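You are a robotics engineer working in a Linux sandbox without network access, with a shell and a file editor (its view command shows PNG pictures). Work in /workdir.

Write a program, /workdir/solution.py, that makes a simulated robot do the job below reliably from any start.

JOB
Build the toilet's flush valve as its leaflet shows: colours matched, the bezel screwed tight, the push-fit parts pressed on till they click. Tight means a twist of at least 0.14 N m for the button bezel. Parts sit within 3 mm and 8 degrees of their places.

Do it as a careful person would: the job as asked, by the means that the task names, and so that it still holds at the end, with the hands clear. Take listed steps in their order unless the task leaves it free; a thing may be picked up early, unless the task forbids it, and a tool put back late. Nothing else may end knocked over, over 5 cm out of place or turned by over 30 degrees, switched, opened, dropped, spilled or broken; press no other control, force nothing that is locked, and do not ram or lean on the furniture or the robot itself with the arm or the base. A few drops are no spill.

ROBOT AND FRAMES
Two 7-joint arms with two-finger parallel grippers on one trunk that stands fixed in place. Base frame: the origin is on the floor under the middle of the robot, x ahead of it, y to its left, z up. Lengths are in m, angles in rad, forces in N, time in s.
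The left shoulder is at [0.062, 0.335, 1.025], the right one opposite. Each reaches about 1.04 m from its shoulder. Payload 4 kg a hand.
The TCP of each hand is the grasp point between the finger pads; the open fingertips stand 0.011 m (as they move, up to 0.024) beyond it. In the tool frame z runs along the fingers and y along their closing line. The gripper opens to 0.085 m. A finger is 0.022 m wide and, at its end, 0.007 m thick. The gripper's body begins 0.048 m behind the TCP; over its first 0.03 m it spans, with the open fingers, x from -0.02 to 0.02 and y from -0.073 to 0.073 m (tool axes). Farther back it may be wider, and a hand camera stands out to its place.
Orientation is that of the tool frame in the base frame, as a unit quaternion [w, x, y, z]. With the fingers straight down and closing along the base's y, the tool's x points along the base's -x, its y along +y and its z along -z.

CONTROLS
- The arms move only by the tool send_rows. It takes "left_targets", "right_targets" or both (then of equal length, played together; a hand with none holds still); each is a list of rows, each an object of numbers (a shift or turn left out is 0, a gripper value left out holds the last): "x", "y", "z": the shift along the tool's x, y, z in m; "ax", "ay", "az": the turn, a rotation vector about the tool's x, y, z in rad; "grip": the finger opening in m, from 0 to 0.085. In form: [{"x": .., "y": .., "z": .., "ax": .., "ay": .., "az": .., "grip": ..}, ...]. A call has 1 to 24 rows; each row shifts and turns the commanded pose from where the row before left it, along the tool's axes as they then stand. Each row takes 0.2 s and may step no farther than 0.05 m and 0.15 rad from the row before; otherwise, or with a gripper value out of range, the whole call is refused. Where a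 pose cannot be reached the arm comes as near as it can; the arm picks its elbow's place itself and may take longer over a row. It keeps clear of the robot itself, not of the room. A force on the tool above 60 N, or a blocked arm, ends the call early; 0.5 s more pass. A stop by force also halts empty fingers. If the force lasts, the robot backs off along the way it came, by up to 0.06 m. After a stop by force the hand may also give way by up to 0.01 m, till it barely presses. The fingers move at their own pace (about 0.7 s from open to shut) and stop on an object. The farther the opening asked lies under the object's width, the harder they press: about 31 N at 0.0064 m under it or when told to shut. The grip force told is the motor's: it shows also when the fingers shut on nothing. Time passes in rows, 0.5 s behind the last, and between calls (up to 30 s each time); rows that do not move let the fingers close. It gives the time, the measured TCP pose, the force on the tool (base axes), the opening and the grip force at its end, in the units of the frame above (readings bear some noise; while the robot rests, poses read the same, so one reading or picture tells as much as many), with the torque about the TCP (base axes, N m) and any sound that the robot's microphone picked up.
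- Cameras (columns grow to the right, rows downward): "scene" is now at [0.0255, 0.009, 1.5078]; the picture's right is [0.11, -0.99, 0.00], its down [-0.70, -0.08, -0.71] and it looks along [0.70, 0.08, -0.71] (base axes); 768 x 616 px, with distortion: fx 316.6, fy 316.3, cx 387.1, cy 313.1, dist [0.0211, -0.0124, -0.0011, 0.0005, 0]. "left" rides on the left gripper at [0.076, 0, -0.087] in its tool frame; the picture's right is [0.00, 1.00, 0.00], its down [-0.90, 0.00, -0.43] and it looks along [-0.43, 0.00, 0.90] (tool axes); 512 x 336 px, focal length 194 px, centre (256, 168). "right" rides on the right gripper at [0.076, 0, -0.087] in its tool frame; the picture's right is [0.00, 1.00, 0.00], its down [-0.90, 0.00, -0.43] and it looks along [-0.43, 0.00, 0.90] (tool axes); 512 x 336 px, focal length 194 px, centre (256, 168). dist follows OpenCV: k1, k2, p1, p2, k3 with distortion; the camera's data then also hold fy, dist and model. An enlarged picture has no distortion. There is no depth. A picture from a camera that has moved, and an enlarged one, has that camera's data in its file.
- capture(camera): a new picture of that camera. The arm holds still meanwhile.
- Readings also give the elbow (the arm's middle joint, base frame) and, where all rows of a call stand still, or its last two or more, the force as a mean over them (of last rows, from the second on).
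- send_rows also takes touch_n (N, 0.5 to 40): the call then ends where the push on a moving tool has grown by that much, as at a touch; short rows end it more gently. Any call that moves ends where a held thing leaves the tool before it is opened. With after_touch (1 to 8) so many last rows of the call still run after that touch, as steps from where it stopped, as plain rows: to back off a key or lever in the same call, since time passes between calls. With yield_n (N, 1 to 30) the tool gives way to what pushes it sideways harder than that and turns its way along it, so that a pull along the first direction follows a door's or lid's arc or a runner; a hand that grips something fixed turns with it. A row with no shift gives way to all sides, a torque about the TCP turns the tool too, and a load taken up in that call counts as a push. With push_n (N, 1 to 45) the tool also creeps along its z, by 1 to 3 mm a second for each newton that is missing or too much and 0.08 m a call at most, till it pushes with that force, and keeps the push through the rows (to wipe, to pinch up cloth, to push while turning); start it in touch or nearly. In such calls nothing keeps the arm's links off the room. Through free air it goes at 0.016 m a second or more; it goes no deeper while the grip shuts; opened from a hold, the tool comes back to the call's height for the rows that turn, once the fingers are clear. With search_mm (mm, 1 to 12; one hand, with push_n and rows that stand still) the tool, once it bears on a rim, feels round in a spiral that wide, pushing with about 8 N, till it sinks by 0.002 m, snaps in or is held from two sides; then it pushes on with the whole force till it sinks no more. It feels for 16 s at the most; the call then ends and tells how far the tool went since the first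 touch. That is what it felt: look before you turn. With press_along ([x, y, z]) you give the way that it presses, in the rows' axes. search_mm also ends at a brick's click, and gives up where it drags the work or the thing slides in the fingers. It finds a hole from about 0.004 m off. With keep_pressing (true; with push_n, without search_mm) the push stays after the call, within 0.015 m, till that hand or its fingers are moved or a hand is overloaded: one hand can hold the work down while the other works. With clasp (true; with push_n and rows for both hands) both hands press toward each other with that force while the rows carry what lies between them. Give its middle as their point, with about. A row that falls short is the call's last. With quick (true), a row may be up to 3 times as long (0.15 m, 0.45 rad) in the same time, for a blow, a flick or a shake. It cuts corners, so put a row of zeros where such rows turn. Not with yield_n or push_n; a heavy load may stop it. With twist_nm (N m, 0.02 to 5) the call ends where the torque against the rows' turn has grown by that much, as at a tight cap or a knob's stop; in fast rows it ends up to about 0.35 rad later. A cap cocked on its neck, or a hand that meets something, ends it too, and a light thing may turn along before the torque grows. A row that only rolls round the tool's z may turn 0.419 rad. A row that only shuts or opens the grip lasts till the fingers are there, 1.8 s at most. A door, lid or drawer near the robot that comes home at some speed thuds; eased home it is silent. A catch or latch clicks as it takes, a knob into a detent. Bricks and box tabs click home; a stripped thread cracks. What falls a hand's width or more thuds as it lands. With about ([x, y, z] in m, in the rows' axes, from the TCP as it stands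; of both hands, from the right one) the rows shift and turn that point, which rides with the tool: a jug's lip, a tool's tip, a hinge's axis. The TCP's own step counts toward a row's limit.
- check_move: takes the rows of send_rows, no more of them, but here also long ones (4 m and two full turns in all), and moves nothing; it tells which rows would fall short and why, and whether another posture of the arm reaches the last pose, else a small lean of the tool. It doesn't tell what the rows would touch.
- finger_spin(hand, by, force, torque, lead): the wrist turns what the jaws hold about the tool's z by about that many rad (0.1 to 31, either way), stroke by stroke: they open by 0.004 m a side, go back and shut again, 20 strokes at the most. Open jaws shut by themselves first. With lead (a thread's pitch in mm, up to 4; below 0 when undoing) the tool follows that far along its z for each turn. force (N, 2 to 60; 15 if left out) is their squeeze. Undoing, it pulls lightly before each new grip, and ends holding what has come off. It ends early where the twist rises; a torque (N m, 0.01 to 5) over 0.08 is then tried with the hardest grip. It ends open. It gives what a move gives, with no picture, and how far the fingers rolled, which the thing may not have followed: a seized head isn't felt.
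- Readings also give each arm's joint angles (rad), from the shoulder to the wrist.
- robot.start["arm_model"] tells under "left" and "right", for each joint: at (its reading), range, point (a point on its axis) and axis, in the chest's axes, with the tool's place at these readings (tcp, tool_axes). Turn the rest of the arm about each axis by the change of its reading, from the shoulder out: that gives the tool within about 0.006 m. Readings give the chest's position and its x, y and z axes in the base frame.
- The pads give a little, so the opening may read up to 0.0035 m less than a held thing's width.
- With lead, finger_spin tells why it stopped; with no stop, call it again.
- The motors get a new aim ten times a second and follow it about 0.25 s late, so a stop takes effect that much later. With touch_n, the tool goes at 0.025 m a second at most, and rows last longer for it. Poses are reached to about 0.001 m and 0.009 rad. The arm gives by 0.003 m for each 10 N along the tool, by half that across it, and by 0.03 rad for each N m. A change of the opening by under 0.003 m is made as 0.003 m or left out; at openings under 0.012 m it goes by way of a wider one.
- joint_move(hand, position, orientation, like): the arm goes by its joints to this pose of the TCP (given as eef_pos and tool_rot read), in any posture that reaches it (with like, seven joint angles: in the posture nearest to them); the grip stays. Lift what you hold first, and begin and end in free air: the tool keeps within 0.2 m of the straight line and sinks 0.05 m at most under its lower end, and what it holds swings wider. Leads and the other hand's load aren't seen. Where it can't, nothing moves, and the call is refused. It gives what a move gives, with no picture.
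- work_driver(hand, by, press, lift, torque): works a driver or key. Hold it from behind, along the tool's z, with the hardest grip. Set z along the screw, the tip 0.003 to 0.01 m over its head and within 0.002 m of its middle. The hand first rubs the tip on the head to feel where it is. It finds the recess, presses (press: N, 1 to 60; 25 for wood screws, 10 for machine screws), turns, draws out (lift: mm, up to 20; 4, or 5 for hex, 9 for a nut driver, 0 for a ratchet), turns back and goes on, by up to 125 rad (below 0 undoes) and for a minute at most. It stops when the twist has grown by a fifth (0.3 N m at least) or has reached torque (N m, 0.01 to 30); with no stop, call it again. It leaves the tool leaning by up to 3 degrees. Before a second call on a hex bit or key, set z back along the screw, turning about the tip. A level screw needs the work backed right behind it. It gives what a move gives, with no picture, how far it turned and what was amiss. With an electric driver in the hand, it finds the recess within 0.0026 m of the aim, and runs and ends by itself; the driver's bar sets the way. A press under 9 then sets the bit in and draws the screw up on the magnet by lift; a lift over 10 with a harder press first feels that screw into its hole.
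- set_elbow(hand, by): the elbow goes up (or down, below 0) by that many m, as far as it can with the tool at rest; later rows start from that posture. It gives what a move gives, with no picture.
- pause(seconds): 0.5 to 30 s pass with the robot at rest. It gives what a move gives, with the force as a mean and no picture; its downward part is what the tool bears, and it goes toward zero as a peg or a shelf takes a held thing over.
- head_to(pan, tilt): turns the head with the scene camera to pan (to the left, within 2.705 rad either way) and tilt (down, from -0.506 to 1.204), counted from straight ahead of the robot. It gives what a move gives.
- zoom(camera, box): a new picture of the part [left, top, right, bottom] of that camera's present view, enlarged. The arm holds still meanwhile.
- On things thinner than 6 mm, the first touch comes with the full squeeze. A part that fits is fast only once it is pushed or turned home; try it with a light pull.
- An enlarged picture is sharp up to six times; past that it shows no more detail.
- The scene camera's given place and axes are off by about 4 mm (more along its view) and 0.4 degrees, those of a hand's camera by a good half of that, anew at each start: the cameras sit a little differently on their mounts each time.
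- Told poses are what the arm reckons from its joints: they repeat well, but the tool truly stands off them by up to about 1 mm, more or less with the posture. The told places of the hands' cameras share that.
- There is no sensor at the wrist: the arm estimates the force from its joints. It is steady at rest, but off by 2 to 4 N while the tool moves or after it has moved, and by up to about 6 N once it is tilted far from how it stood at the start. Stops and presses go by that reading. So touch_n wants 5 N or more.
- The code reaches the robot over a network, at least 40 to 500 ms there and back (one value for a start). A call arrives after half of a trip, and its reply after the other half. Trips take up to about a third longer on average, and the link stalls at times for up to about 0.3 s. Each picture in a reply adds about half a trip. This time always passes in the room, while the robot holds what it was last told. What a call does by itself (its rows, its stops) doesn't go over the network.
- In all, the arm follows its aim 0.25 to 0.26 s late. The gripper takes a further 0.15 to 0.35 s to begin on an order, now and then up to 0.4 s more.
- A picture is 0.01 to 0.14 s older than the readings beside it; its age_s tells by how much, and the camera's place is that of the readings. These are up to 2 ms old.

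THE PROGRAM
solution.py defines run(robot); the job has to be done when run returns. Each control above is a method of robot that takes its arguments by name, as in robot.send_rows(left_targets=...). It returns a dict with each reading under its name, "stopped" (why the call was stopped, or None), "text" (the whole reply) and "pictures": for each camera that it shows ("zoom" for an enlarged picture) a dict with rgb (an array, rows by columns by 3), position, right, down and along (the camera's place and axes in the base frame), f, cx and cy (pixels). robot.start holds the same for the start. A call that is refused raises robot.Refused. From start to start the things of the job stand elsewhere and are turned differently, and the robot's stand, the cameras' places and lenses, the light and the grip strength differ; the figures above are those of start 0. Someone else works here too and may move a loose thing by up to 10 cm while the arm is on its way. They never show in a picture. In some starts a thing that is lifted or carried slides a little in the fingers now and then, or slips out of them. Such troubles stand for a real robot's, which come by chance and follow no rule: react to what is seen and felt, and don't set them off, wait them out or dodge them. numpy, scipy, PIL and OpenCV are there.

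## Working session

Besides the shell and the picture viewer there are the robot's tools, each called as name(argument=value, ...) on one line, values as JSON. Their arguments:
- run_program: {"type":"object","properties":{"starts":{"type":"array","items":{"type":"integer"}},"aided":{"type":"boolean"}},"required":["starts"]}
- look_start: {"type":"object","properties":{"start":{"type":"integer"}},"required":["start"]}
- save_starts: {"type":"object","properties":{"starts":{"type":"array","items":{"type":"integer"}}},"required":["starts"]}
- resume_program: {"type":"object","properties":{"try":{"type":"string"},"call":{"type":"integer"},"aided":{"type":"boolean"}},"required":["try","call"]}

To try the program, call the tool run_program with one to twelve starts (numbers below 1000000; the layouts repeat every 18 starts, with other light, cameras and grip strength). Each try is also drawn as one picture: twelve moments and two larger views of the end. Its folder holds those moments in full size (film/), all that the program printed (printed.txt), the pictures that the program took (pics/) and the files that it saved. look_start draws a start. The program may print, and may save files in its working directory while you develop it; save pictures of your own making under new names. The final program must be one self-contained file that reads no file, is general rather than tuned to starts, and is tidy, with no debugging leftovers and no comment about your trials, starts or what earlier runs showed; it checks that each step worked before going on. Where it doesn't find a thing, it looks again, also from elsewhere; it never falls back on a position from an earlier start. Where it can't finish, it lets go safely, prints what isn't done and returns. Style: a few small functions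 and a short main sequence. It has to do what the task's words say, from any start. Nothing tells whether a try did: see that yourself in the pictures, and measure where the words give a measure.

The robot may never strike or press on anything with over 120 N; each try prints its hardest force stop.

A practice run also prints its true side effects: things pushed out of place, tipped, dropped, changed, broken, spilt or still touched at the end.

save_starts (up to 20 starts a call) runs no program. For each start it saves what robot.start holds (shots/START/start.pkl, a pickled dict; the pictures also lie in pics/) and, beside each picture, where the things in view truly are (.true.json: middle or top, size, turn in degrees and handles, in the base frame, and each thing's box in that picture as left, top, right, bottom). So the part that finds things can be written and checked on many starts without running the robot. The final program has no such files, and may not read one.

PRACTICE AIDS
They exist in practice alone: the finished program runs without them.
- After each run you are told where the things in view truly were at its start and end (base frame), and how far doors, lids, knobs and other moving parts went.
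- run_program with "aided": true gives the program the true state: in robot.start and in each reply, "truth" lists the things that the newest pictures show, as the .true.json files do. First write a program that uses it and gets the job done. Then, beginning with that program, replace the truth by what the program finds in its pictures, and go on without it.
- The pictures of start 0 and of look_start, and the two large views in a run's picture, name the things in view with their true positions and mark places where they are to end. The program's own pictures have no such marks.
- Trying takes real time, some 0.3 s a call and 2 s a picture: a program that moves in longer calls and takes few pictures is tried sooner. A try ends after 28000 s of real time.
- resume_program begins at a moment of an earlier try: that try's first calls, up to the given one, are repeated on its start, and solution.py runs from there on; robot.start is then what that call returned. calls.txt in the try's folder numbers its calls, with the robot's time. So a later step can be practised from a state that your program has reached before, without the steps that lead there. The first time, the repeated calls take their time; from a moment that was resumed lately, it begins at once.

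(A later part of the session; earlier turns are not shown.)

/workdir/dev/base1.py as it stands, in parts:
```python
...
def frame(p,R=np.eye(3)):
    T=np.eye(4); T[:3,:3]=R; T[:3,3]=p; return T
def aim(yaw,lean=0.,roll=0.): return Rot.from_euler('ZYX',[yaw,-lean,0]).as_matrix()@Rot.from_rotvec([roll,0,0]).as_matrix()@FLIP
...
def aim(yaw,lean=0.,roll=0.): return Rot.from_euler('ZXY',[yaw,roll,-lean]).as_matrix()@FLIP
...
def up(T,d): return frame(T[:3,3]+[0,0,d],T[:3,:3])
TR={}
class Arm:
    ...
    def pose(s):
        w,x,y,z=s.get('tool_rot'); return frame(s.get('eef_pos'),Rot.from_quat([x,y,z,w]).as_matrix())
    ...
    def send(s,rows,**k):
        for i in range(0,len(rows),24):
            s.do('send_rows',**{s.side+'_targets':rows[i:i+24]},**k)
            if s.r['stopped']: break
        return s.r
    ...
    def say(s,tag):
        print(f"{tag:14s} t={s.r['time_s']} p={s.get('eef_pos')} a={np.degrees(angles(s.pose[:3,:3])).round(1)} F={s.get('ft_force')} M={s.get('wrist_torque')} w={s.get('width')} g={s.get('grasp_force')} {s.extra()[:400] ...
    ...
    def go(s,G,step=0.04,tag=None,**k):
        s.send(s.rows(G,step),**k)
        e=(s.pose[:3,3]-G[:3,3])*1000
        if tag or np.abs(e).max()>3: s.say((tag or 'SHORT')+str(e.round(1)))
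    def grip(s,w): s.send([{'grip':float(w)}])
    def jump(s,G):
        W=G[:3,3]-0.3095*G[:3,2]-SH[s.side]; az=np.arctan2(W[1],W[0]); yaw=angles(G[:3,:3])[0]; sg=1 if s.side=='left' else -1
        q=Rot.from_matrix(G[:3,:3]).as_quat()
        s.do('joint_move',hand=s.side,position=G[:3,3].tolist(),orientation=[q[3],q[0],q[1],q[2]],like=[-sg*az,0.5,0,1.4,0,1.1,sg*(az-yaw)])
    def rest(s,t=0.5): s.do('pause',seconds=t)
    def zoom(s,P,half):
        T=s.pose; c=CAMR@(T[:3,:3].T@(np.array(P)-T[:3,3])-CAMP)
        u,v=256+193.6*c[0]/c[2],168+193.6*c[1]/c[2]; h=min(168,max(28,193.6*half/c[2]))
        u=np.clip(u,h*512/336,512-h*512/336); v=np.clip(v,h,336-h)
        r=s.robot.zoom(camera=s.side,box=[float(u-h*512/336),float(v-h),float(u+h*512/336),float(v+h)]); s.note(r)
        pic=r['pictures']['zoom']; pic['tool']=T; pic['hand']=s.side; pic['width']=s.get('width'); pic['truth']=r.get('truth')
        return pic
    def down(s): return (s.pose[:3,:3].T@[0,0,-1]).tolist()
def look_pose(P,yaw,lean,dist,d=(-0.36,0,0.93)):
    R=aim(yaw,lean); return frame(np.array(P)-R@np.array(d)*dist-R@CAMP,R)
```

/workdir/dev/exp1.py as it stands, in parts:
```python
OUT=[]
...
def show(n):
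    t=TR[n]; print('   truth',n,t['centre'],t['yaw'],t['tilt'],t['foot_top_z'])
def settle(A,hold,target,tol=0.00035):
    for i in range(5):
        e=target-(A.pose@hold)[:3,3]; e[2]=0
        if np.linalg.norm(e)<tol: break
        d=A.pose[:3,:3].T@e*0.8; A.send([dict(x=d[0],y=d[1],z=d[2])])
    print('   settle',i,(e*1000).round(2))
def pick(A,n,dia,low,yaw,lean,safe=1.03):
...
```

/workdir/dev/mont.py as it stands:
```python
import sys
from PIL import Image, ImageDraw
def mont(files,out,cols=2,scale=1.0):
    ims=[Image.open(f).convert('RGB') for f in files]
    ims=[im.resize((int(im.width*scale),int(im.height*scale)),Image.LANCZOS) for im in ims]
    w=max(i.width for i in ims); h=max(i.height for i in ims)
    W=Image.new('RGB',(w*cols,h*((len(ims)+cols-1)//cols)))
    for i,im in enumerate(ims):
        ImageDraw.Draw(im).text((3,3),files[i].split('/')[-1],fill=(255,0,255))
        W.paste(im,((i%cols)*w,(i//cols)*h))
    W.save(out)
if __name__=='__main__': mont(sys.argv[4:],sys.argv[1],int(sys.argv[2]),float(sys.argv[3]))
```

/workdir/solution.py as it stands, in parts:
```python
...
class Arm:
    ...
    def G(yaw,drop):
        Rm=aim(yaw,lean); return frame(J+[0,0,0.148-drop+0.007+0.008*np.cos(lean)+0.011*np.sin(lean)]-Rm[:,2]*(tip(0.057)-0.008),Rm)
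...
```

```bash
cd /workdir; ls runs/003_start0/pics runs/004_start8/pics runs/005_start1/pics runs/006_start8/pics | grep -v json | tr '\n' ' '; ls /tmp/*.png /tmp/*.py /tmp/*.pkl 2>/dev/null | tr '\n' ' '
```

```text
runs/003_start0/pics: 000_left.png 000_right.png 000_scene.png 002_scene.png  runs/004_start8/pics: 000_left.png 000_right.png 000_scene.png 001_zoom.png 002_zoom.png 003_zoom.png 004_zoom.png 005_zoom.png 006_zoom.png 007_zoom.png 008_zoom.png  runs/005_start1/pics: 000_left.png 000_right.png 000_scene.png 003_left.png 004_zoom.png 005_zoom.png 006_zoom.png 022_left.png 025_right.png 026_scene.png  runs/006_start8/pics: 000_left.png 000_right.png 000_scene.png 012_zoom.png 018_zoom.png 024_zoom.png 029_zoom.png 034_zoom.png 038_zoom.png 043_zoom.png 048_zoom.png 053_zoom.png 057_zoom.png 062_zoom.png 067_zoom.png 071_zoom.png 076_zoom.png 081_zoom.png 086_zoom.png 090_zoom.png 095_zoom.png 100_zoom.png 104_zoom.png 109_zoom.png 114_zoom.png 119_zoom.png 125_zoom.png 130_zoom.png 134_zoom.png 139_zoom.png 143_zoom.png 148_zoom.png 152_zoom.png 157_zoom.png 161_zoom.png 166_zoom.png 170_zoom.png 175_zoom.png 179_zoom.png 184_zoom.png 188_zoom.png 193_zoom.png /tmp/a.png /tmp/b.png /tmp/c.png /tmp/he.pkl /tmp/m0.png /tmp/m1.png /tmp/t.py /tmp/t2.py 
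```

```bash
cd /workdir; python dev/mont.py /tmp/a.png 2 1.0 runs/004_start8/pics/00[1-8]_zoom.png; python dev/mont.py /tmp/b.png 2 1.5 runs/005_start1/pics/00[3456]_*.png; python dev/mont.py /tmp/c.png 4 0.9 $(ls runs/006_start8/pics/*zoom.png | tail -n 16)
```

```text
(no output)
```

View /tmp/b.png

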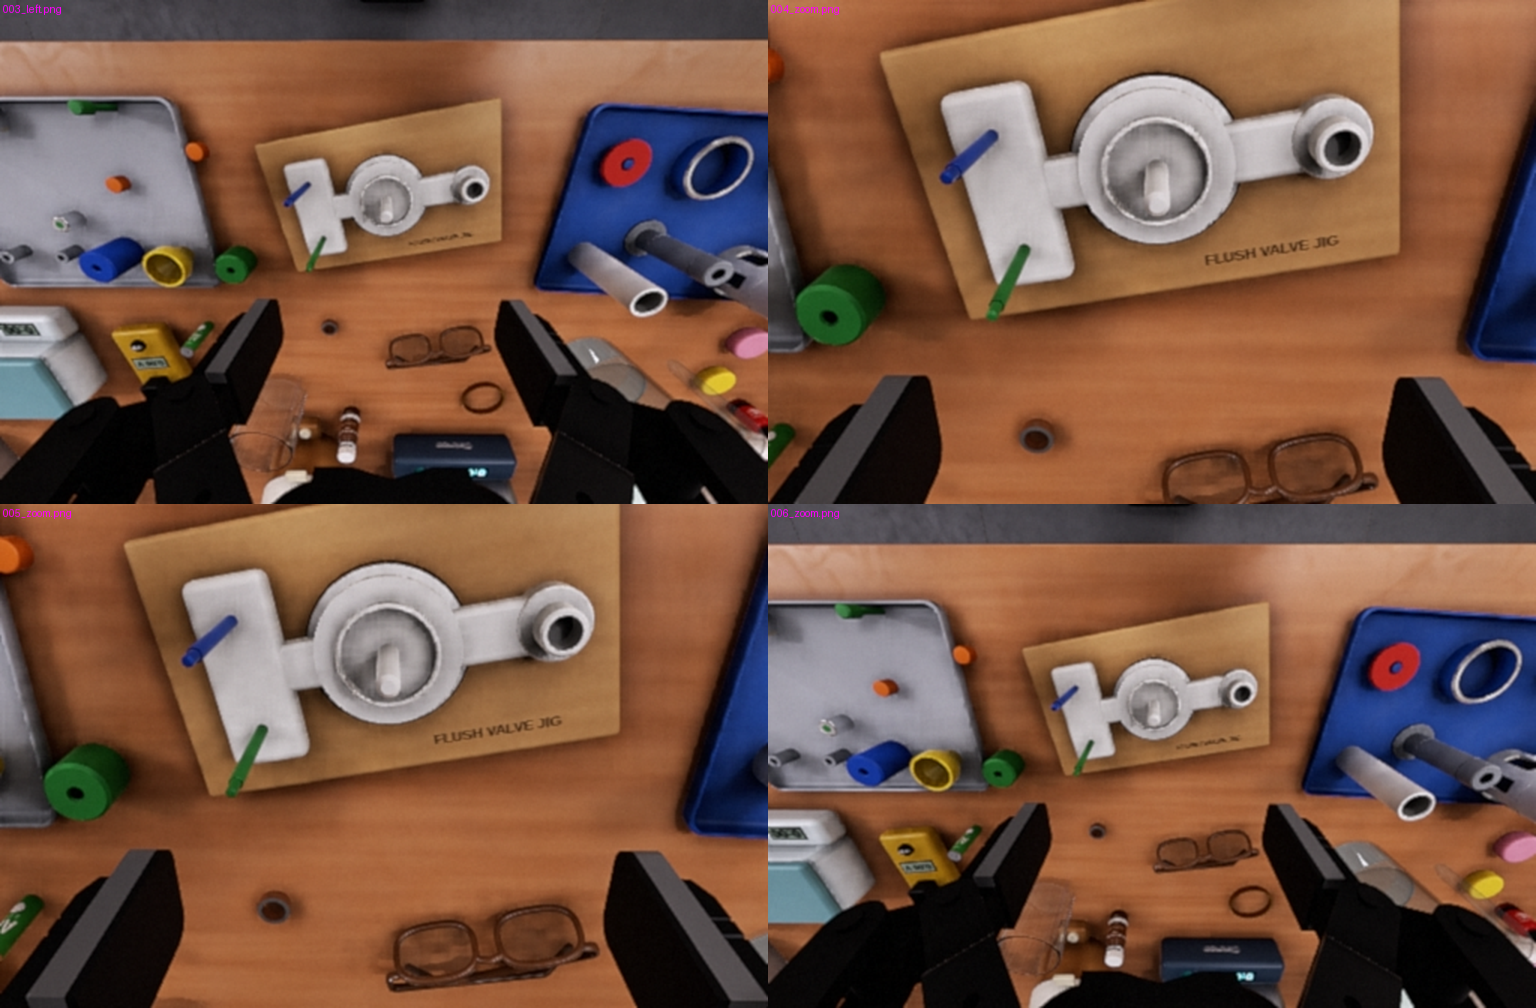

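View /tmp/c.png

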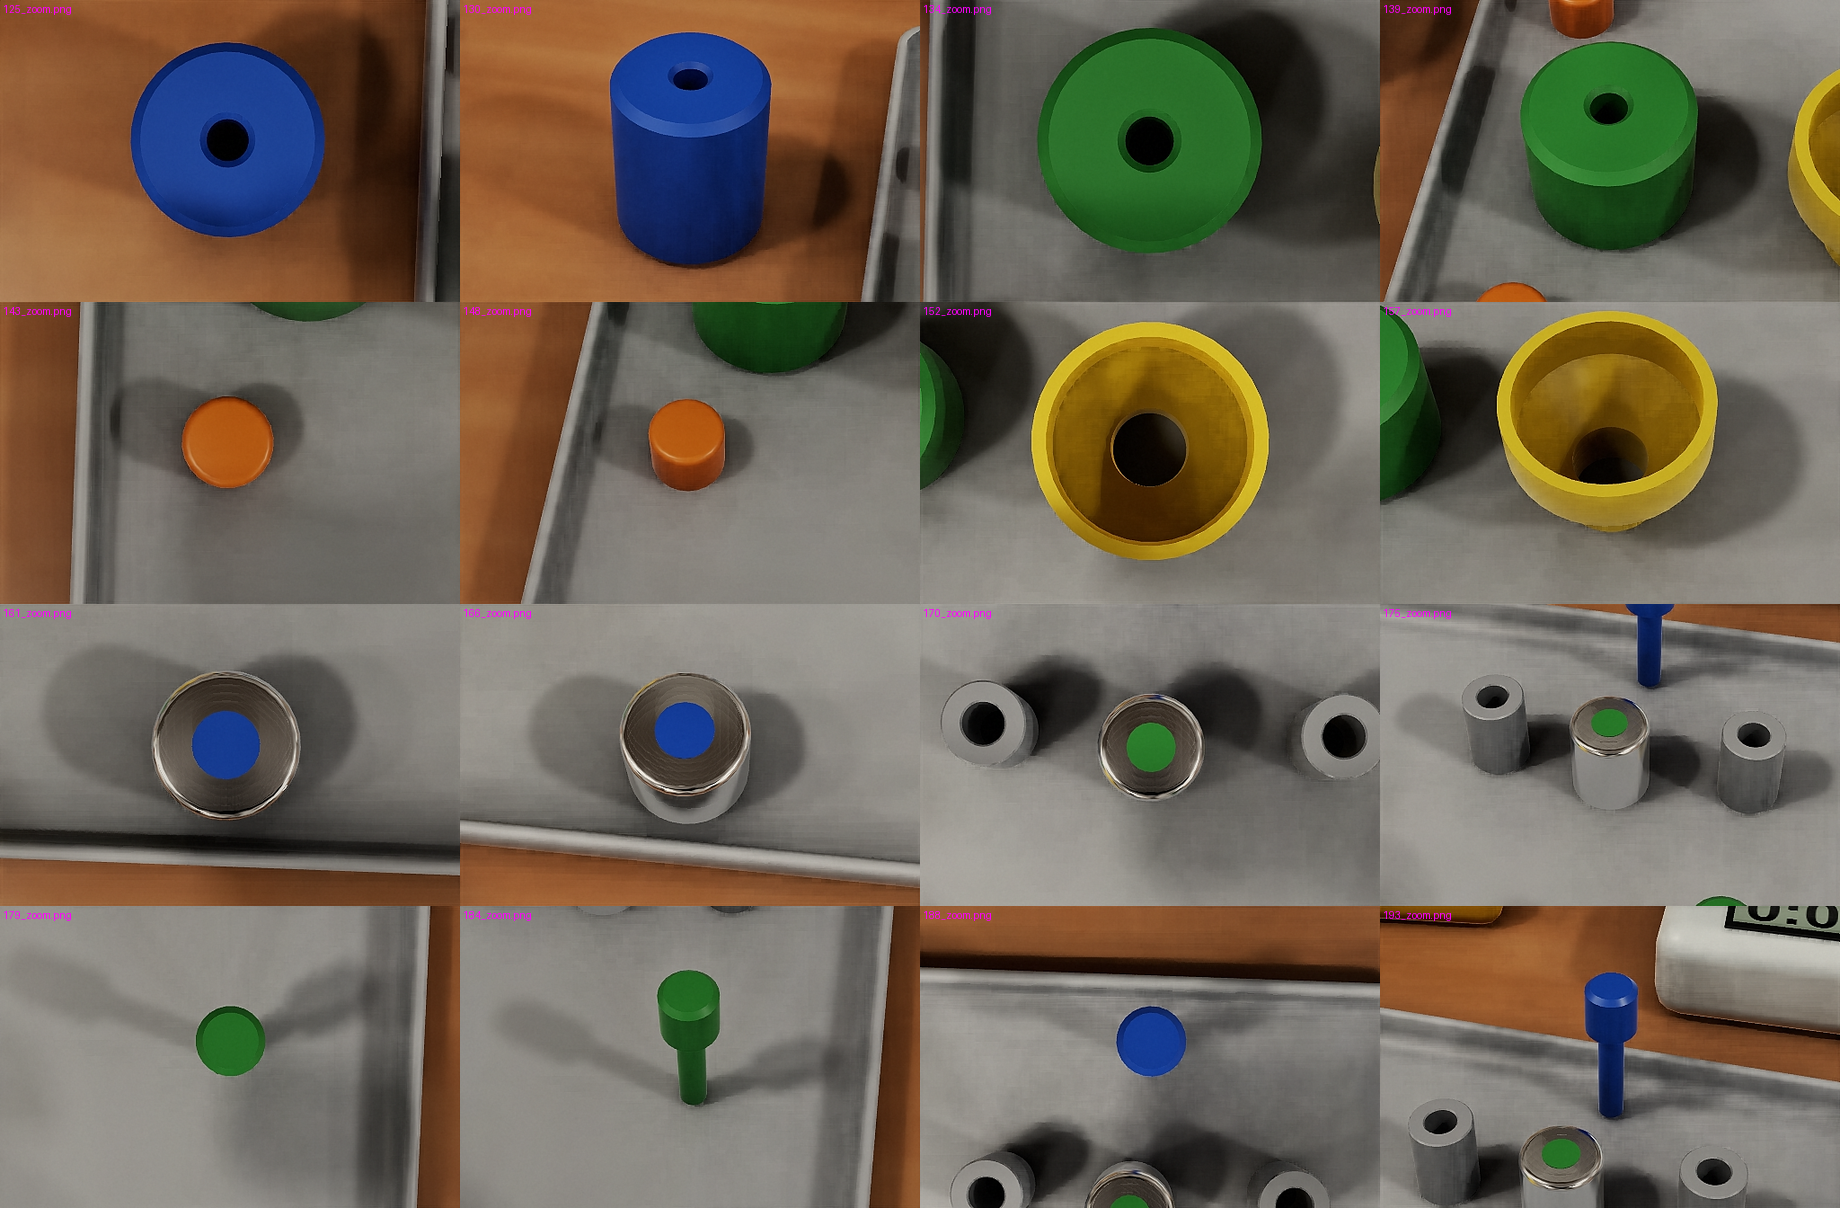

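View /tmp/a.png

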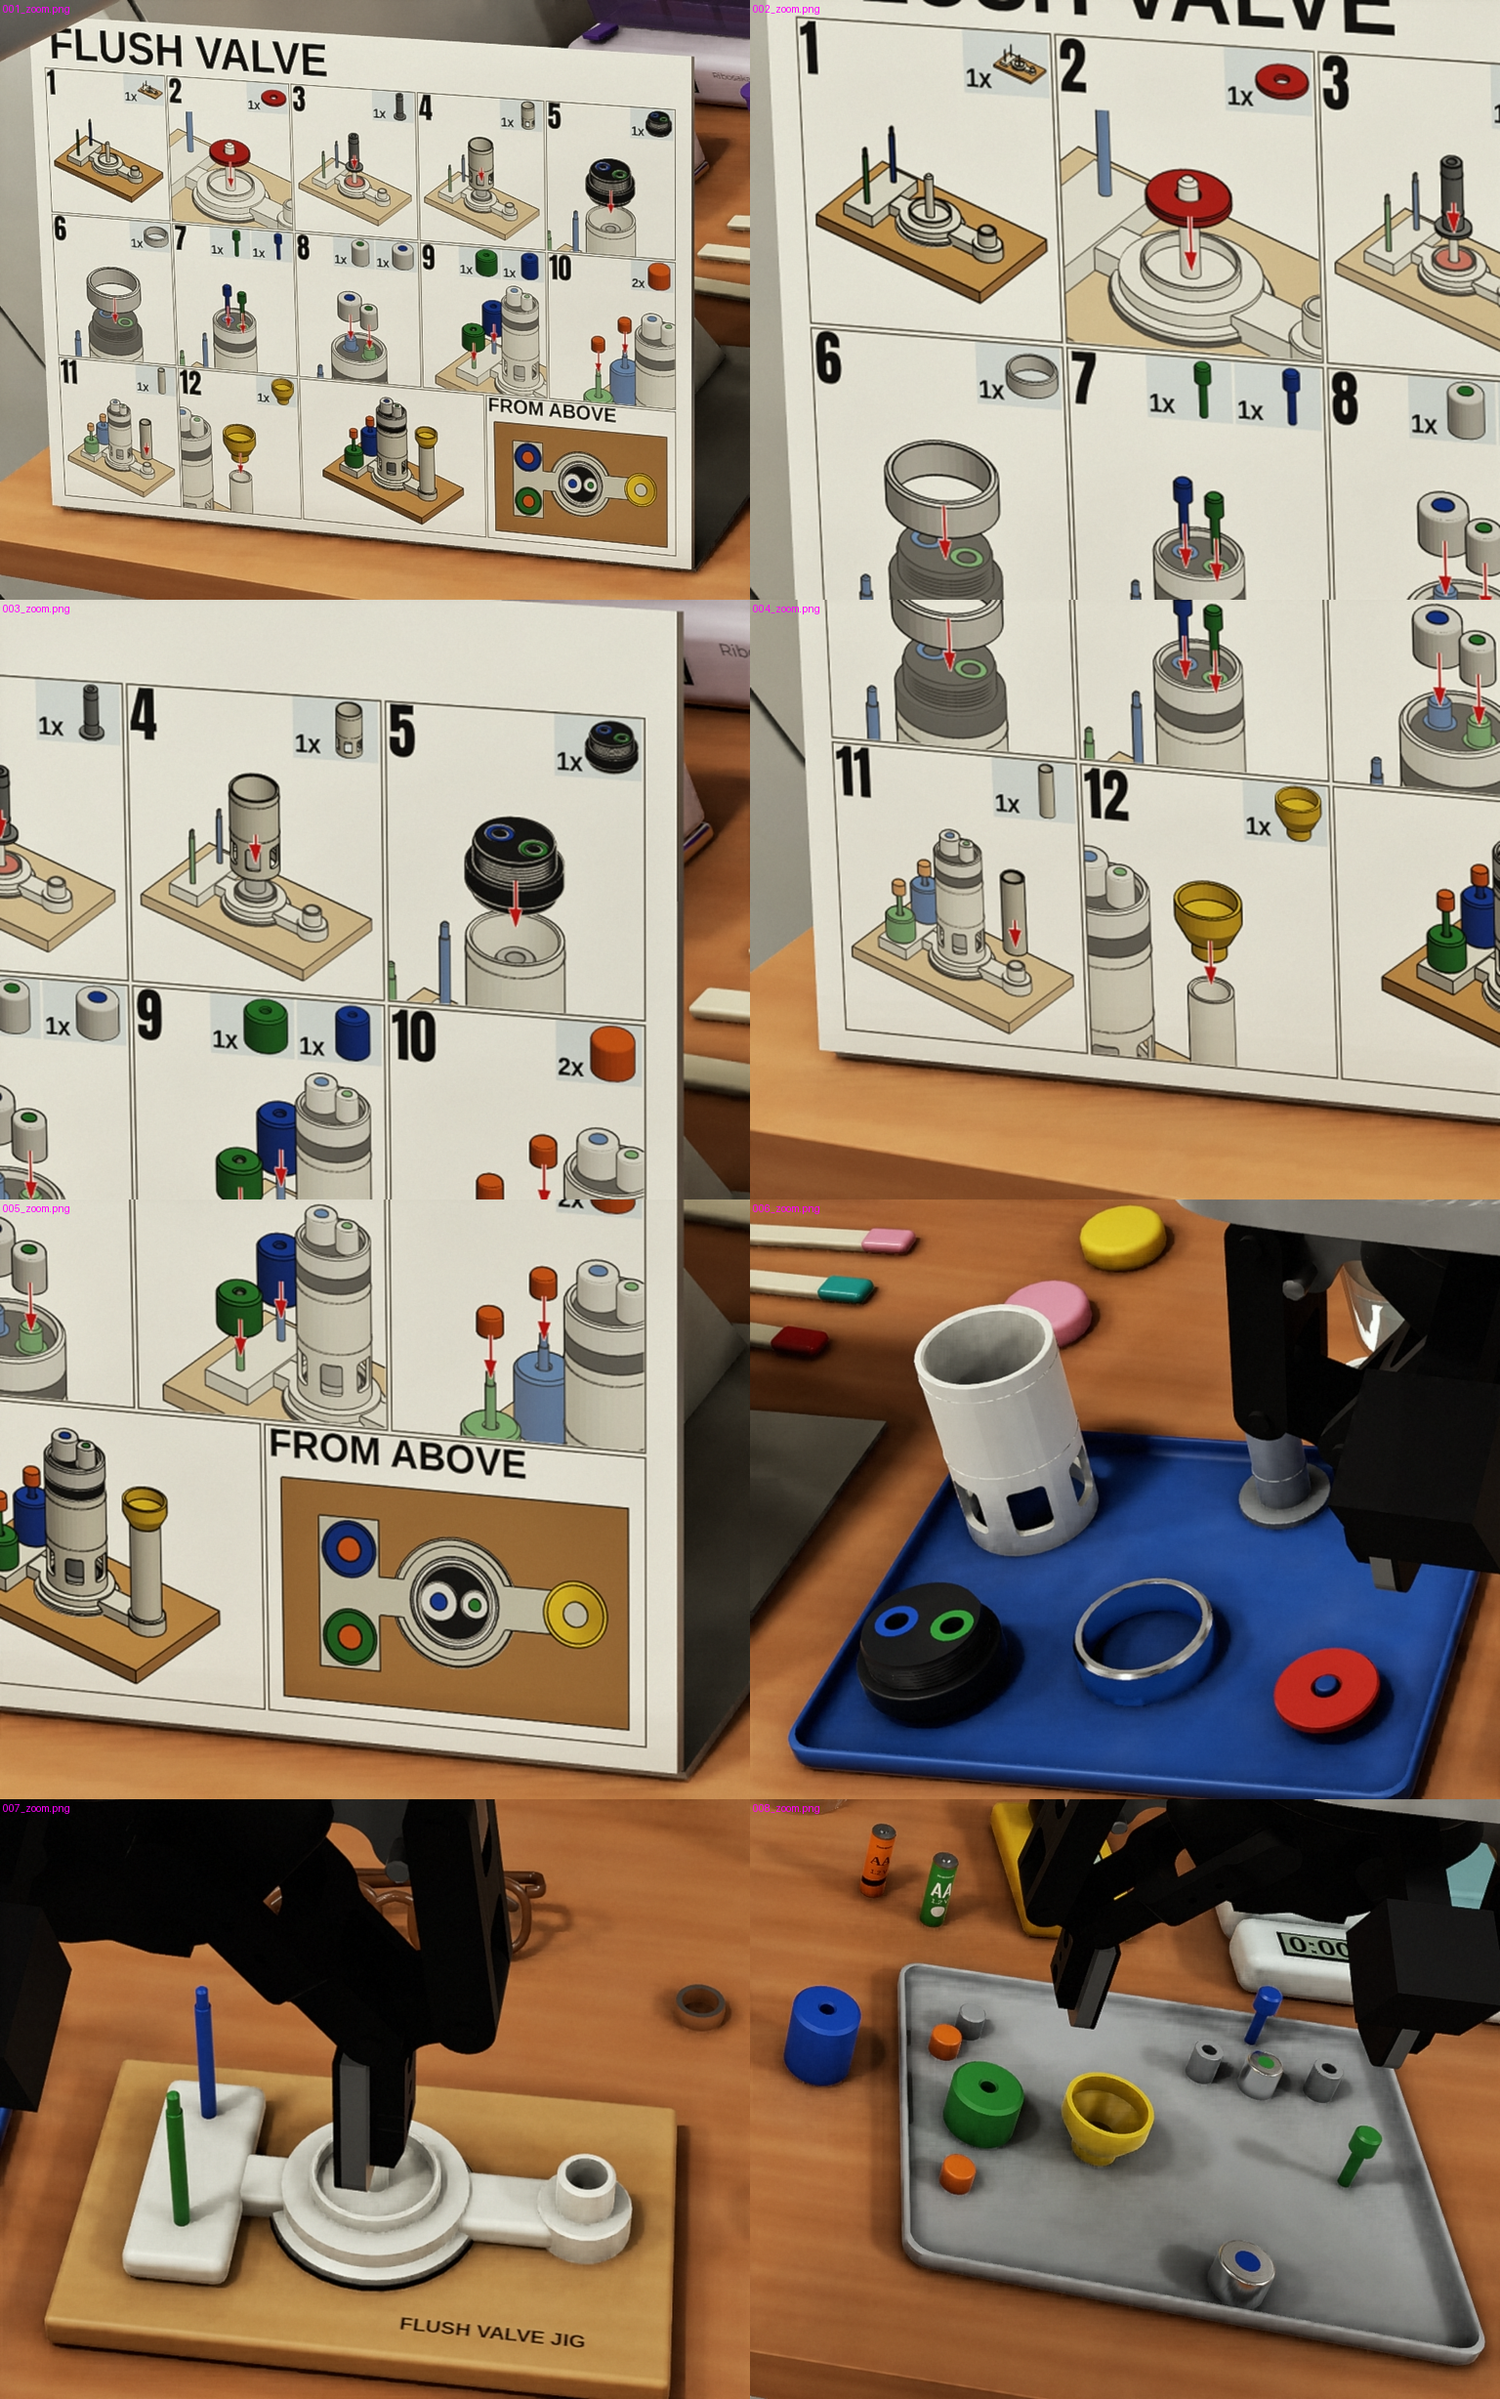

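```bash
cd /workdir; tail -n 2 runs/012_start8/calls.txt; cat > /tmp/exp.py <<'EOF'
def press(A,hold,n,S):
    for f in (8,14,20,26,32):
        A.send([{}]*8,push_n=f,press_along=A.down()); A.say('push%d'%f); print('   above seat',((A.pose@hold)[2,3]-S[2])*1000)
        if 'snap' in A.r['text']: break
def put(A,O,hold,n,dia,S,engage,yaw,lean,push,h,half):
    R=aim(yaw,lean); G=frame(S-R@hold[:3,3],R)
    A.go(frame([*G[:2,3],max(A.pose[2,3],G[2,3]+engage+0.03)],R))
    A.go(up(G,engage+0.015)); A.rest()
    p=A.zoom(S+[0,0,engage+0.015+h/2],max(0.03,half)); p.update(name=n,kind='own',part=A.pose@hold); OUT.append(p); show(n)
    P=S+[0,0,engage+0.008+h/2]
    O.go(look_pose(P,-1.2,2.0,0.25)); O.rest()
    p=O.zoom(P,half+0.008); p.update(name=n,kind='side',part=A.pose@hold); OUT.append(p)
    A.go(up(G,engage+0.003),step=0.01); settle(A,hold,S)
    A.go(up(A.pose,-(A.pose[2,3]-G[2,3])-0.003),step=0.005,touch_n=6); A.say('down'); print('   above seat',((A.pose@hold)[2,3]-S[2])*1000)
    p=O.zoom(S+[0,0,h/2],half+0.008); p.update(name=n,kind='down',part=A.pose@hold); OUT.append(p)
    if push: press(A,hold,n,S)
    A.rest(); A.grip(min(0.085,dia+0.008)); A.say('open')
    A.go(up(A.pose,0.05),step=0.02); A.rest(); A.say('up')
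    p=O.zoom(S+[0,0,h/2],half+0.008); p.update(name=n,kind='after'); OUT.append(p); show(n)
def run(robot):
    L=Arm(robot,'left'); R=Arm(robot,'right')
    L.rest(); R.rest()
    J=np.array([0.6311,0.1261,0.828]); jy=np.radians(-87); 
    def jig(x,y,z,a=jy): return J+[x*np.cos(a)-y*np.sin(a),x*np.sin(a)+y*np.cos(a),z]
    L.go(up(L.pose,0.12)); L.say('l'); R.say('r')
    R.go(frame([0.45,-0.25,1.15],R.pose[:3,:3])); R.jump(frame([0.55,-0.25,1.1],aim(0.3,0.3)))
    L.go(frame([0.5,0.35,1.18],aim(-0.5,0.3))); L.say('l')
    L.go(look_pose(J+[0,0,0.19],-1.2,2.0,0.27),tag='observer')
    R.zoom([0.62,-0.25,0.85],0.2); L.zoom(J+[0,0,0.1],0.1)
    for n in TR: show(n)
    hy=np.radians(TR['valve head']['yaw']); pickle.dump(OUT,open('pics.pkl','wb'))
EOF
cat dev/base1.py dev/exp1.py /tmp/exp.py > solution.py
```

```text
271 377.7 s send_rows
272 378.8 s pause
```

resume_program(try="runs/012_start8", call=272, aided=true)

```text
start 8: the program ran to its end; ended at 396 s after 9 calls; force stops 0; side effects: none; picture: runs/013_start8/film.png
truly, at the start (base frame, m): flush valve outlet middle [0.631, 0.126, 0.876], turned -87.0 degrees; seal washer middle [0.581, 0.323, 0.843], turned -85.0 degrees; lift piston middle [0.697, 0.389, 0.873], turned -138.0 degrees; blue float middle [0.653, -0.08, 0.85], turned 37.0 degrees; blue push rod middle [0.707, -0.317, 0.852], turned -58.0 degrees; green float middle [0.623, -0.163, 0.847], turned -92.0 degrees; green push rod middle [0.616, -0.343, 0.852], turned -83.0 degrees; valve cage middle [0.668, 0.501, 0.882], turned -85.0 degrees; valve head middle [0.566, 0.492, 0.849], turned -85.0 degrees; button bezel middle [0.595, 0.41, 0.841], turned 94.0 degrees; overflow tube middle [0.682, 0.331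, 0.879], turned -85.0 degrees; overflow funnel middle [0.616, -0.221, 0.85], turned -14.0 degrees; float stop middle [0.671, -0.149, 0.838], turned -27.0 degrees; float stop middle [0.582, -0.149, 0.838], turned 51.0 degrees; large flush button middle [0.545, -0.277, 0.842], turned 21.0 degrees; small flush button middle [0.675, -0.313, 0.842], turned 75.0 degrees
truly, at the end (base frame, m): flush valve outlet middle [0.631, 0.126, 0.876], turned -87.0 degrees; lift piston middle [0.631, 0.126, 0.904], turned -155.0 degrees; blue float middle [0.653, -0.08, 0.85], turned 37.0 degrees; blue push rod middle [0.707, -0.317, 0.852], turned -58.0 degrees; green float middle [0.623, -0.163, 0.847], turned -92.0 degrees; green push rod middle [0.616, -0.343, 0.852], turned -83.0 degrees; valve cage middle [0.631, 0.126, 0.908], turned -124.0 degrees; valve head middle [0.631, 0.126, 0.967], turned -112.0 degrees; button bezel middle [0.631, 0.126, 0.979], turned 82.0 degrees; overflow tube middle [0.682, 0.331, 0.879], turned -85.0 degrees; overflow funnel middle [0.616, -0.221, 0.85], turned -14.0 degrees; float stop middle [0.671, -0.149, 0.838], turned -27.0 degrees; float stop middle [0.582, -0.149, 0.838], turned 51.0 degrees; large flush button middle [0.545, -0.277, 0.842], turned 21.0 degrees; small flush button middle [0.675, -0.313, 0.842], turned 75.0 degrees; valve body tray middle [0.623, 0.412, 0.838], turned -85.0 degrees
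   truth blue float [0.653, -0.08, 0.85] 37.0 0 [0.828, 0.872]
   truth blue push rod [0.707, -0.317, 0.852] -58.0 0 [0.832, 0.872]
   truth green float [0.623, -0.163, 0.847] -92.0 0 [0.832, 0.862]
   truth green push rod [0.616, -0.343, 0.852] -83.0 0 [0.832, 0.872]
   truth valve cage [0.631, 0.126, 0.908] -124.0 0 [0.858, 0.958]
   truth valve head [0.631, 0.126, 0.967] -112.0 0 [0.95, 0.984]
   truth button bezel [0.631, 0.126, 0.979] 82.0 0 [0.97, 0.988]
   truth overflow tube [0.682, 0.331, 0.879] -85.0 0 [0.832, 0.927]
   truth overflow funnel [0.616, -0.221, 0.85] -14.0 0 [0.832, 0.868]
   truth float stop0 [0.671, -0.149, 0.838] -27.0 0 [0.832, 0.845]
   truth float stop1 [0.582, -0.149, 0.838] 51.0 0 [0.832, 0.845]
   truth large flush button [0.545, -0.277, 0.842] 21.0 0 [0.832, 0.852]
   truth small flush button [0.675, -0.313, 0.842] 75.0 0 [0.832, 0.852]
   truth reading glasses [0.81, 0.15, 0.849] -78.0 0 [0.828, 0.869]
   truth float stop2 [0.671, -0.149, 0.838] -27.0 0 [0.832, 0.845]
   truth float stop3 [0.582, -0.149, 0.838] 51.0 0 [0.832, 0.845]
   truth float stop4 [0.671, -0.149, 0.838] -27.0 0 [0.832, 0.845]
   truth float stop5 [0.582, -0.149, 0.838] 51.0 0 [0.832, 0.845]
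   truth float stop6 [0.671, -0.149, 0.838] -27.0 0 [0.832, 0.845]
   truth float stop7 [0.582, -0.149, 0.838] 51.0 0 [0.832, 0.845]
   truth float stop8 [0.671, -0.149, 0.838] -27.0 0 [0.832, 0.845]
   truth float stop9 [0.582, -0.149, 0.838] 51.0 0 [0.832, 0.845]
   truth silver ring [0.78, 0.01, 0.832] -90.0 0 [0.828, 0.836]
   truth float stop10 [0.671, -0.149, 0.838] -27.0 0 [0.832, 0.845]
   truth float stop11 [0.582, -0.149, 0.838] 51.0 0 [0.832, 0.845]
   truth float stop12 [0.671, -0.149, 0.838] -27.0 0 [0.832, 0.845]
   truth float stop13 [0.582, -0.149, 0.838] 51.0 0 [0.832, 0.845]
   truth valve fittings tray [0.625, -0.253, 0.84] -92.0 0 [0.828, 0.852]
   truth float stop14 [0.671, -0.149, 0.838] -27.0 0 [0.832, 0.845]
   truth float stop15 [0.582, -0.149, 0.838] 51.0 0 [0.832, 0.845]
   truth float stop16 [0.671, -0.149, 0.838] -27.0 0 [0.832, 0.845]
   truth float stop17 [0.582, -0.149, 0.838] 51.0 0 [0.832, 0.845]
   truth valve body tray [0.623, 0.412, 0.838] -85.0 0 [0.828, 0.848]
   truth float stop18 [0.671, -0.149, 0.838] -27.0 0 [0.832, 0.845]
   truth float stop19 [0.582, -0.149, 0.838] 51.0 0 [0.832, 0.845]
   truth float stop20 [0.671, -0.149, 0.838] -27.0 0 [0.832, 0.845]
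   truth float stop21 [0.582, -0.149, 0.838] 51.0 0 [0.832, 0.845]
```

```bash
cd /workdir; head -n 6 runs/013_start8/printed.txt | cut -c1-260; tail -n 2 runs/013_start8/calls.txt; ls runs/013_start8/pics | tail; python dev/mont.py /tmp/a.png 3 1 runs/013_start8/pics/*zoom.png $(ls runs/013_start8/film/*.png | tail -n 1)
```

```text
l              t=382.1 p=[0.6285, 0.1256, 1.1184] a=[-39.7  14.6   0. ] F=[1.1, 1.0, 0.1] M=[-0.1, 0.2, -0.09] w=0.068 g=0.1 
r              t=380.9 p=[0.5645, -0.0401, 1.015] a=[-111.8  -57.3    0. ] F=[1.1, 0.0, -2.7] M=[0.27, -0.2, -0.07] w=0.0853 g=0.0 
l              t=390.6 p=[0.5003, 0.3497, 1.1816] a=[-28.9  17.1   0.1] F=[3.1, 0.1, 1.1] M=[-0.07, 0.47, 0.02] w=0.068 g=0.1 
observer[-6.7  4.1 18.9] t=395.9 p=[0.5671, 0.2775, 0.9879] a=[-6.760e+01  1.118e+02 -1.000e-01] F=[2.5, 0.5, 0.9] M=[0.29, -0.21, -0.7] w=0.068 g=0.0 the left forearm leant on something, up to 79 N | stops so far: 1 | stopped in row 18 (left hand): the arm wa
   truth flush valve outlet [0.631, 0.126, 0.876] -87.0 0 [0.828, 0.925]
   truth lift piston [0.631, 0.126, 0.904] -155.0 0 [0.863, 0.945]
280 395.9 s zoom
281 396.0 s zoom
322_zoom.json
322_zoom.png
323_zoom.json
323_zoom.png
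```

View /workdir/runs/013_start8/film.png

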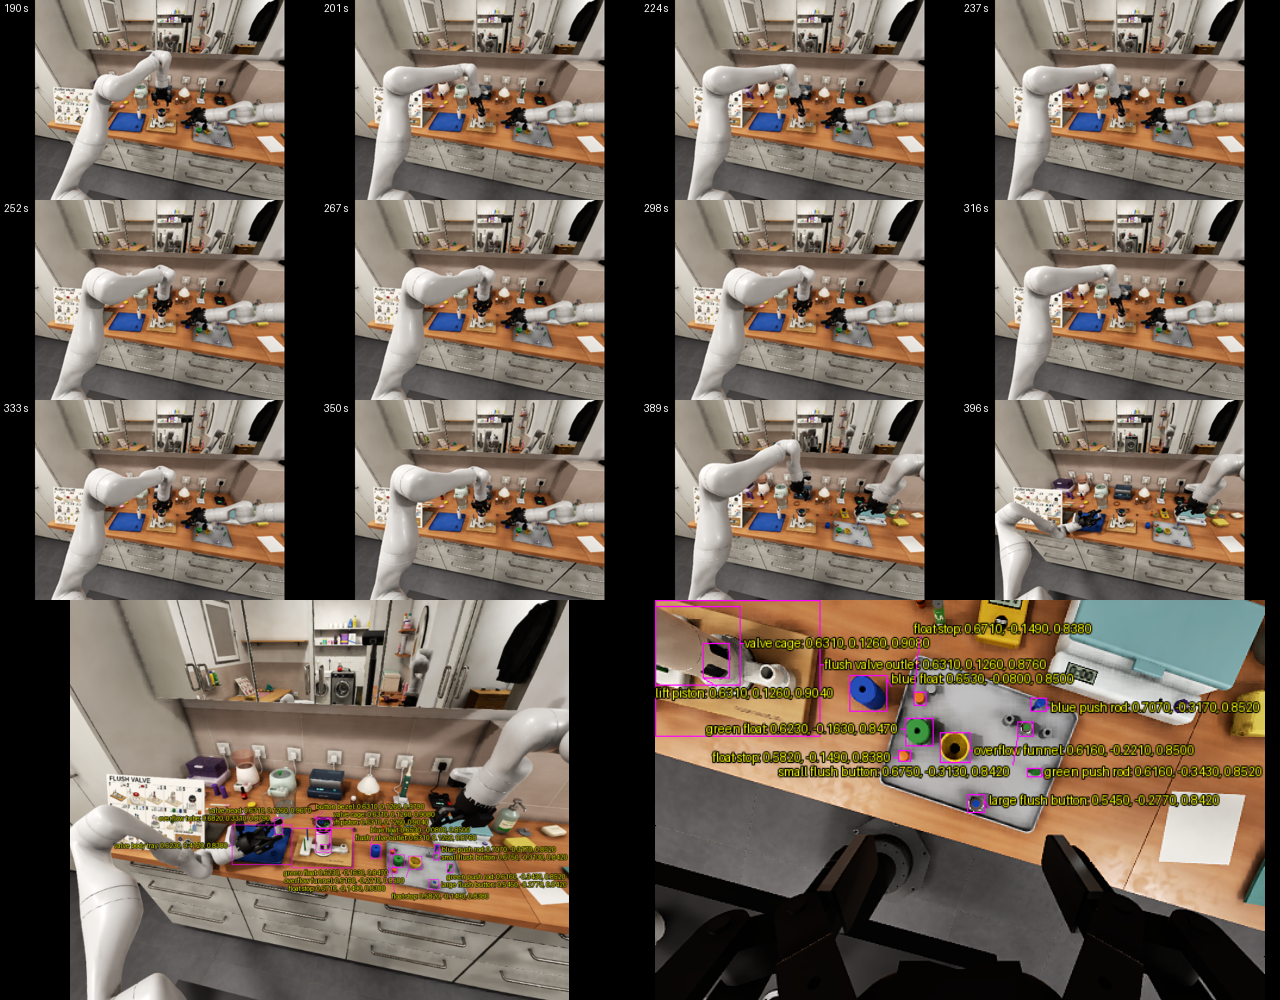

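```bash
cd /workdir; python - <<'EOF'
s=open('/tmp/exp.py').read()
s=s[:s.index('def run(robot)')].replace("O.go(look_pose(P,-1.2,2.0,0.25)); O.rest()","O.go(look_pose(P,2.1,-1.0 if P[2]>0.96 else -0.75,0.27)); O.rest()")
s+='''
def run(robot):
    L=Arm(robot,'left'); R=Arm(robot,'right')
    L.rest(); R.rest()
    J=np.array([0.6311,0.1261,0.828]); jy=np.radians(-87); 
    def jig(x,y,z,a=jy): return J+[x*np.cos(a)-y*np.sin(a),x*np.sin(a)+y*np.cos(a),z]
    L.go(up(L.pose,0.12))
    R.go(frame([0.45,-0.25,1.15],R.pose[:3,:3])); R.jump(frame([0.55,-0.25,1.1],aim(0.3,0.3)))
    L.jump(frame([0.53,0.3,1.12],aim(2.0,-0.5))); L.say('l')
    L.go(look_pose(J+[0,0,0.19],2.1,-1.0,0.27),tag='observer')
    R.zoom([0.62,-0.25,0.85],0.2); L.zoom(J+[0,0,0.1],0.1)
    hy=np.radians(TR['valve head']['yaw'])
    try:
      for n,x in (('blue push rod',-0.011),('green push rod',0.0125)):
        hold=pick(R,n,0.012,0.033,0.3,0.35)
        put(R,L,hold,n,0.012,jig(x,0,0.128,hy),0.03,hy+np.pi,0.35,0,0.04,0.03); R.go(up(R.pose,0.03))
      for n,x,d in (('small flush button',0.0125,0.018),('large flush button',-0.011,0.025)):
        hold=pick(R,n,d,0.009,0.3,0.35)
        put(R,L,hold,n,d,jig(x,0,0.156,hy),0.013,hy+np.pi,0.35,1,0.02,0.03); R.go(up(R.pose,0.03))
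    finally: pickle.dump(OUT,open('pics.pkl','wb'))
'''
open('/tmp/exp.py','w').write(s)
EOF
sed -i "s/TR\[t\['name'\]+.*/TR[t['name']+('' if t['name']!='float stop' else 'A' if t['centre'][0]>0.635 else 'B')]=t/" dev/base1.py
cat dev/base1.py dev/exp1.py /tmp/exp.py > solution.py
```

```text
(no output)
```

resume_program(try="runs/012_start8", call=272, aided=true)

```text
start 8: the program ran to its end; ended at 564 s after 153 calls; force stops 0; side effects: none; picture: runs/014_start8/film.png
truly, at the start (base frame, m): flush valve outlet middle [0.631, 0.126, 0.876], turned -87.0 degrees; seal washer middle [0.581, 0.323, 0.843], turned -85.0 degrees; lift piston middle [0.697, 0.389, 0.873], turned -138.0 degrees; blue float middle [0.653, -0.08, 0.85], turned 37.0 degrees; blue push rod middle [0.707, -0.317, 0.852], turned -58.0 degrees; green float middle [0.623, -0.163, 0.847], turned -92.0 degrees; green push rod middle [0.616, -0.343, 0.852], turned -83.0 degrees; valve cage middle [0.668, 0.501, 0.882], turned -85.0 degrees; valve head middle [0.566, 0.492, 0.849], turned -85.0 degrees; button bezel middle [0.595, 0.41, 0.841], turned 94.0 degrees; overflow tube middle [0.682, 0.331, 0.879], turned -85.0 degrees; overflow funnel middle [0.616, -0.221, 0.85], turned -14.0 degrees; float stop middle [0.671, -0.149, 0.838], turned -27.0 degrees; float stop middle [0.582, -0.149, 0.838], turned 51.0 degrees; large flush button middle [0.545, -0.277, 0.842], turned 21.0 degrees; small flush button middle [0.675, -0.313, 0.842], turned 75.0 degrees
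truly, at the end (base frame, m): flush valve outlet middle [0.631, 0.125, 0.876], turned -87.0 degrees; lift piston middle [0.631, 0.125, 0.904], turned -155.0 degrees; blue float middle [0.653, -0.08, 0.85], turned 37.0 degrees; blue push rod middle [0.677, -0.368, 0.837], turned -120.0 degrees; green float middle [0.623, -0.163, 0.847], turned -92.0 degrees; valve cage middle [0.631, 0.125, 0.908], turned -124.0 degrees; valve head middle [0.631, 0.125, 0.967], turned -112.0 degrees; button bezel middle [0.631, 0.125, 0.979], turned 82.0 degrees; overflow tube middle [0.682, 0.331, 0.879], turned -85.0 degrees; overflow funnel middle [0.616, -0.221, 0.85], turned -14.0 degrees; float stop middle [0.672, -0.149, 0.838], turned -26.0 degrees; float stop middle [0.583, -0.149, 0.838], turned 51.0 degrees; large flush button middle [0.636, 0.136, 0.996], turned 75.0 degrees; small flush button middle [0.625, 0.112, 0.994], turned 126.0 degrees; reading glasses middle [0.81, 0.15, 0.849], turned -78.0 degrees; silver ring middle [0.78, 0.01, 0.832], turned -90.0 degrees
truly, parts that move: ultraviolet box lid turns from 0 (shut) to 100 (open) degrees: -0 at the start, -0 to -0 on the way, -0 at the end
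-33.4] t=514.2 p=[0.6262, 0.1102, 1.0273] a=[67.9 20.2 -0.1] F=[1.1, -0.5, -2.7] M=[0.17, 0.18, -0.01] w=0.026 g=0.1 
up             t=515.2 p=[0.626, 0.1106, 1.0278] a=[68.  20.3 -0.1] F=[0.7, -1.0, -1.9] M=[0.18, 0.09, -0.06] w=0.026 g=0.0 
   truth small flush button [0.627, 0.113, 0.994] 126.0 0 [0.984, 1.004]
   settle 4 [-0.22  0.51  0.  ]
grip large flush button t=530.5 p=[0.5396, -0.2782, 0.8684] a=[17.4 20.1  0.2] F=[-1.3, 0.9, 0.7] M=[-0.07, -0.07, -0.15] w=0.0248 g=24.6 
   truth large flush button [0.635, 0.137, 1.022] 75.0 1 [1.012, 1.032]
   settle 4 [ 1.   -0.48  0.  ]
SHORT[-0.5  0.5  7.1] t=546.6 p=[0.6327, 0.1316, 1.0245] a=[68.2 20.2 -0.3] F=[0.6, -1.7, -1.3] M=[0.25, 0.07, 0.06] w=0.0248 g=24.8 stopped in row 4 (right hand): the force on the tool changed by as much as was asked; the commanded pose now lies on the row's line, as far along as the tool got
down           t=546.6 p=[0.6327, 0.1316, 1.0245] a=[68.2 20.2 -0.3] F=[0.6, -1.7, -1.3] M=[0.25, 0.07, 0.06] w=0.0248 g=24.8 stopped in row 4 (right hand): the force on the tool changed by as much as was asked; the commanded pose now lies on the row's line, as far along as the tool got
   above seat 4.119901522217417
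push8          t=548.8 p=[0.633, 0.1318, 1.0242] a=[68.2 20.4 -0.3] F=[-1.2, -3.4, 8.3] M=[0.41, 0.06, 0.05] w=0.0248 g=25.6 
   above seat 3.8349359548046635
push14         t=551.0 p=[0.6332, 0.1313, 1.0224] a=[68.  20.5 -0.7] F=[-0.2, -2.1, 12.9] M=[0.14, 0.08, -0.02] w=0.0248 g=25.4 heard: pop
   above seat 2.0572624971626485
push20         t=553.2 p=[0.6331, 0.1313, 1.0223] a=[68.  21.  -0.8] F=[-1.4, -3.2, 20.0] M=[0.1, 0.13, -0.01] w=0.0248 g=25.5 
   above seat 2.0075764430729226
push26         t=555.3 p=[0.6336, 0.1318, 1.0217] a=[68.1 21.5 -1.1] F=[-3.2, -4.6, 25.5] M=[0.16, 0.09, -0.04] w=0.0248 g=25.9 
   above seat 1.4723182975104887
push32         t=557.5 p=[0.6334, 0.1314, 1.0104] a=[68.1 21.4 -0.7] F=[-5.2, -4.4, 27.0] M=[0.11, 0.07, -0.11] w=0.0248 g=26.3 heard: snap
   above seat -9.854565661007175
open           t=560.6 p=[0.6339, 0.131, 1.0111] a=[68.1 21.4 -0.6] F=[-3.4, -0.9, -1.3] M=[0.11, -0.28, -0.18] w=0.0328 g=0.0 
SHORT[ -0.4   0.9 -29. ] t=561.9 p=[0.6335, 0.1319, 1.0321] a=[68.  19.8  0.1] F=[-1.3, -1.6, -1.0] M=[0.18, -0.04, 0.0] w=0.0328 g=0.0 
up             t=563.0 p=[0.6335, 0.1318, 1.0323] a=[68.  19.8  0.1] F=[-1.0, -1.6, -1.8] M=[0.22, -0.04, -0.01] w=0.0328 g=0.1 
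   truth large flush button [0.636, 0.136, 0.996] 75.0 11 [0.984, 1.009]
```

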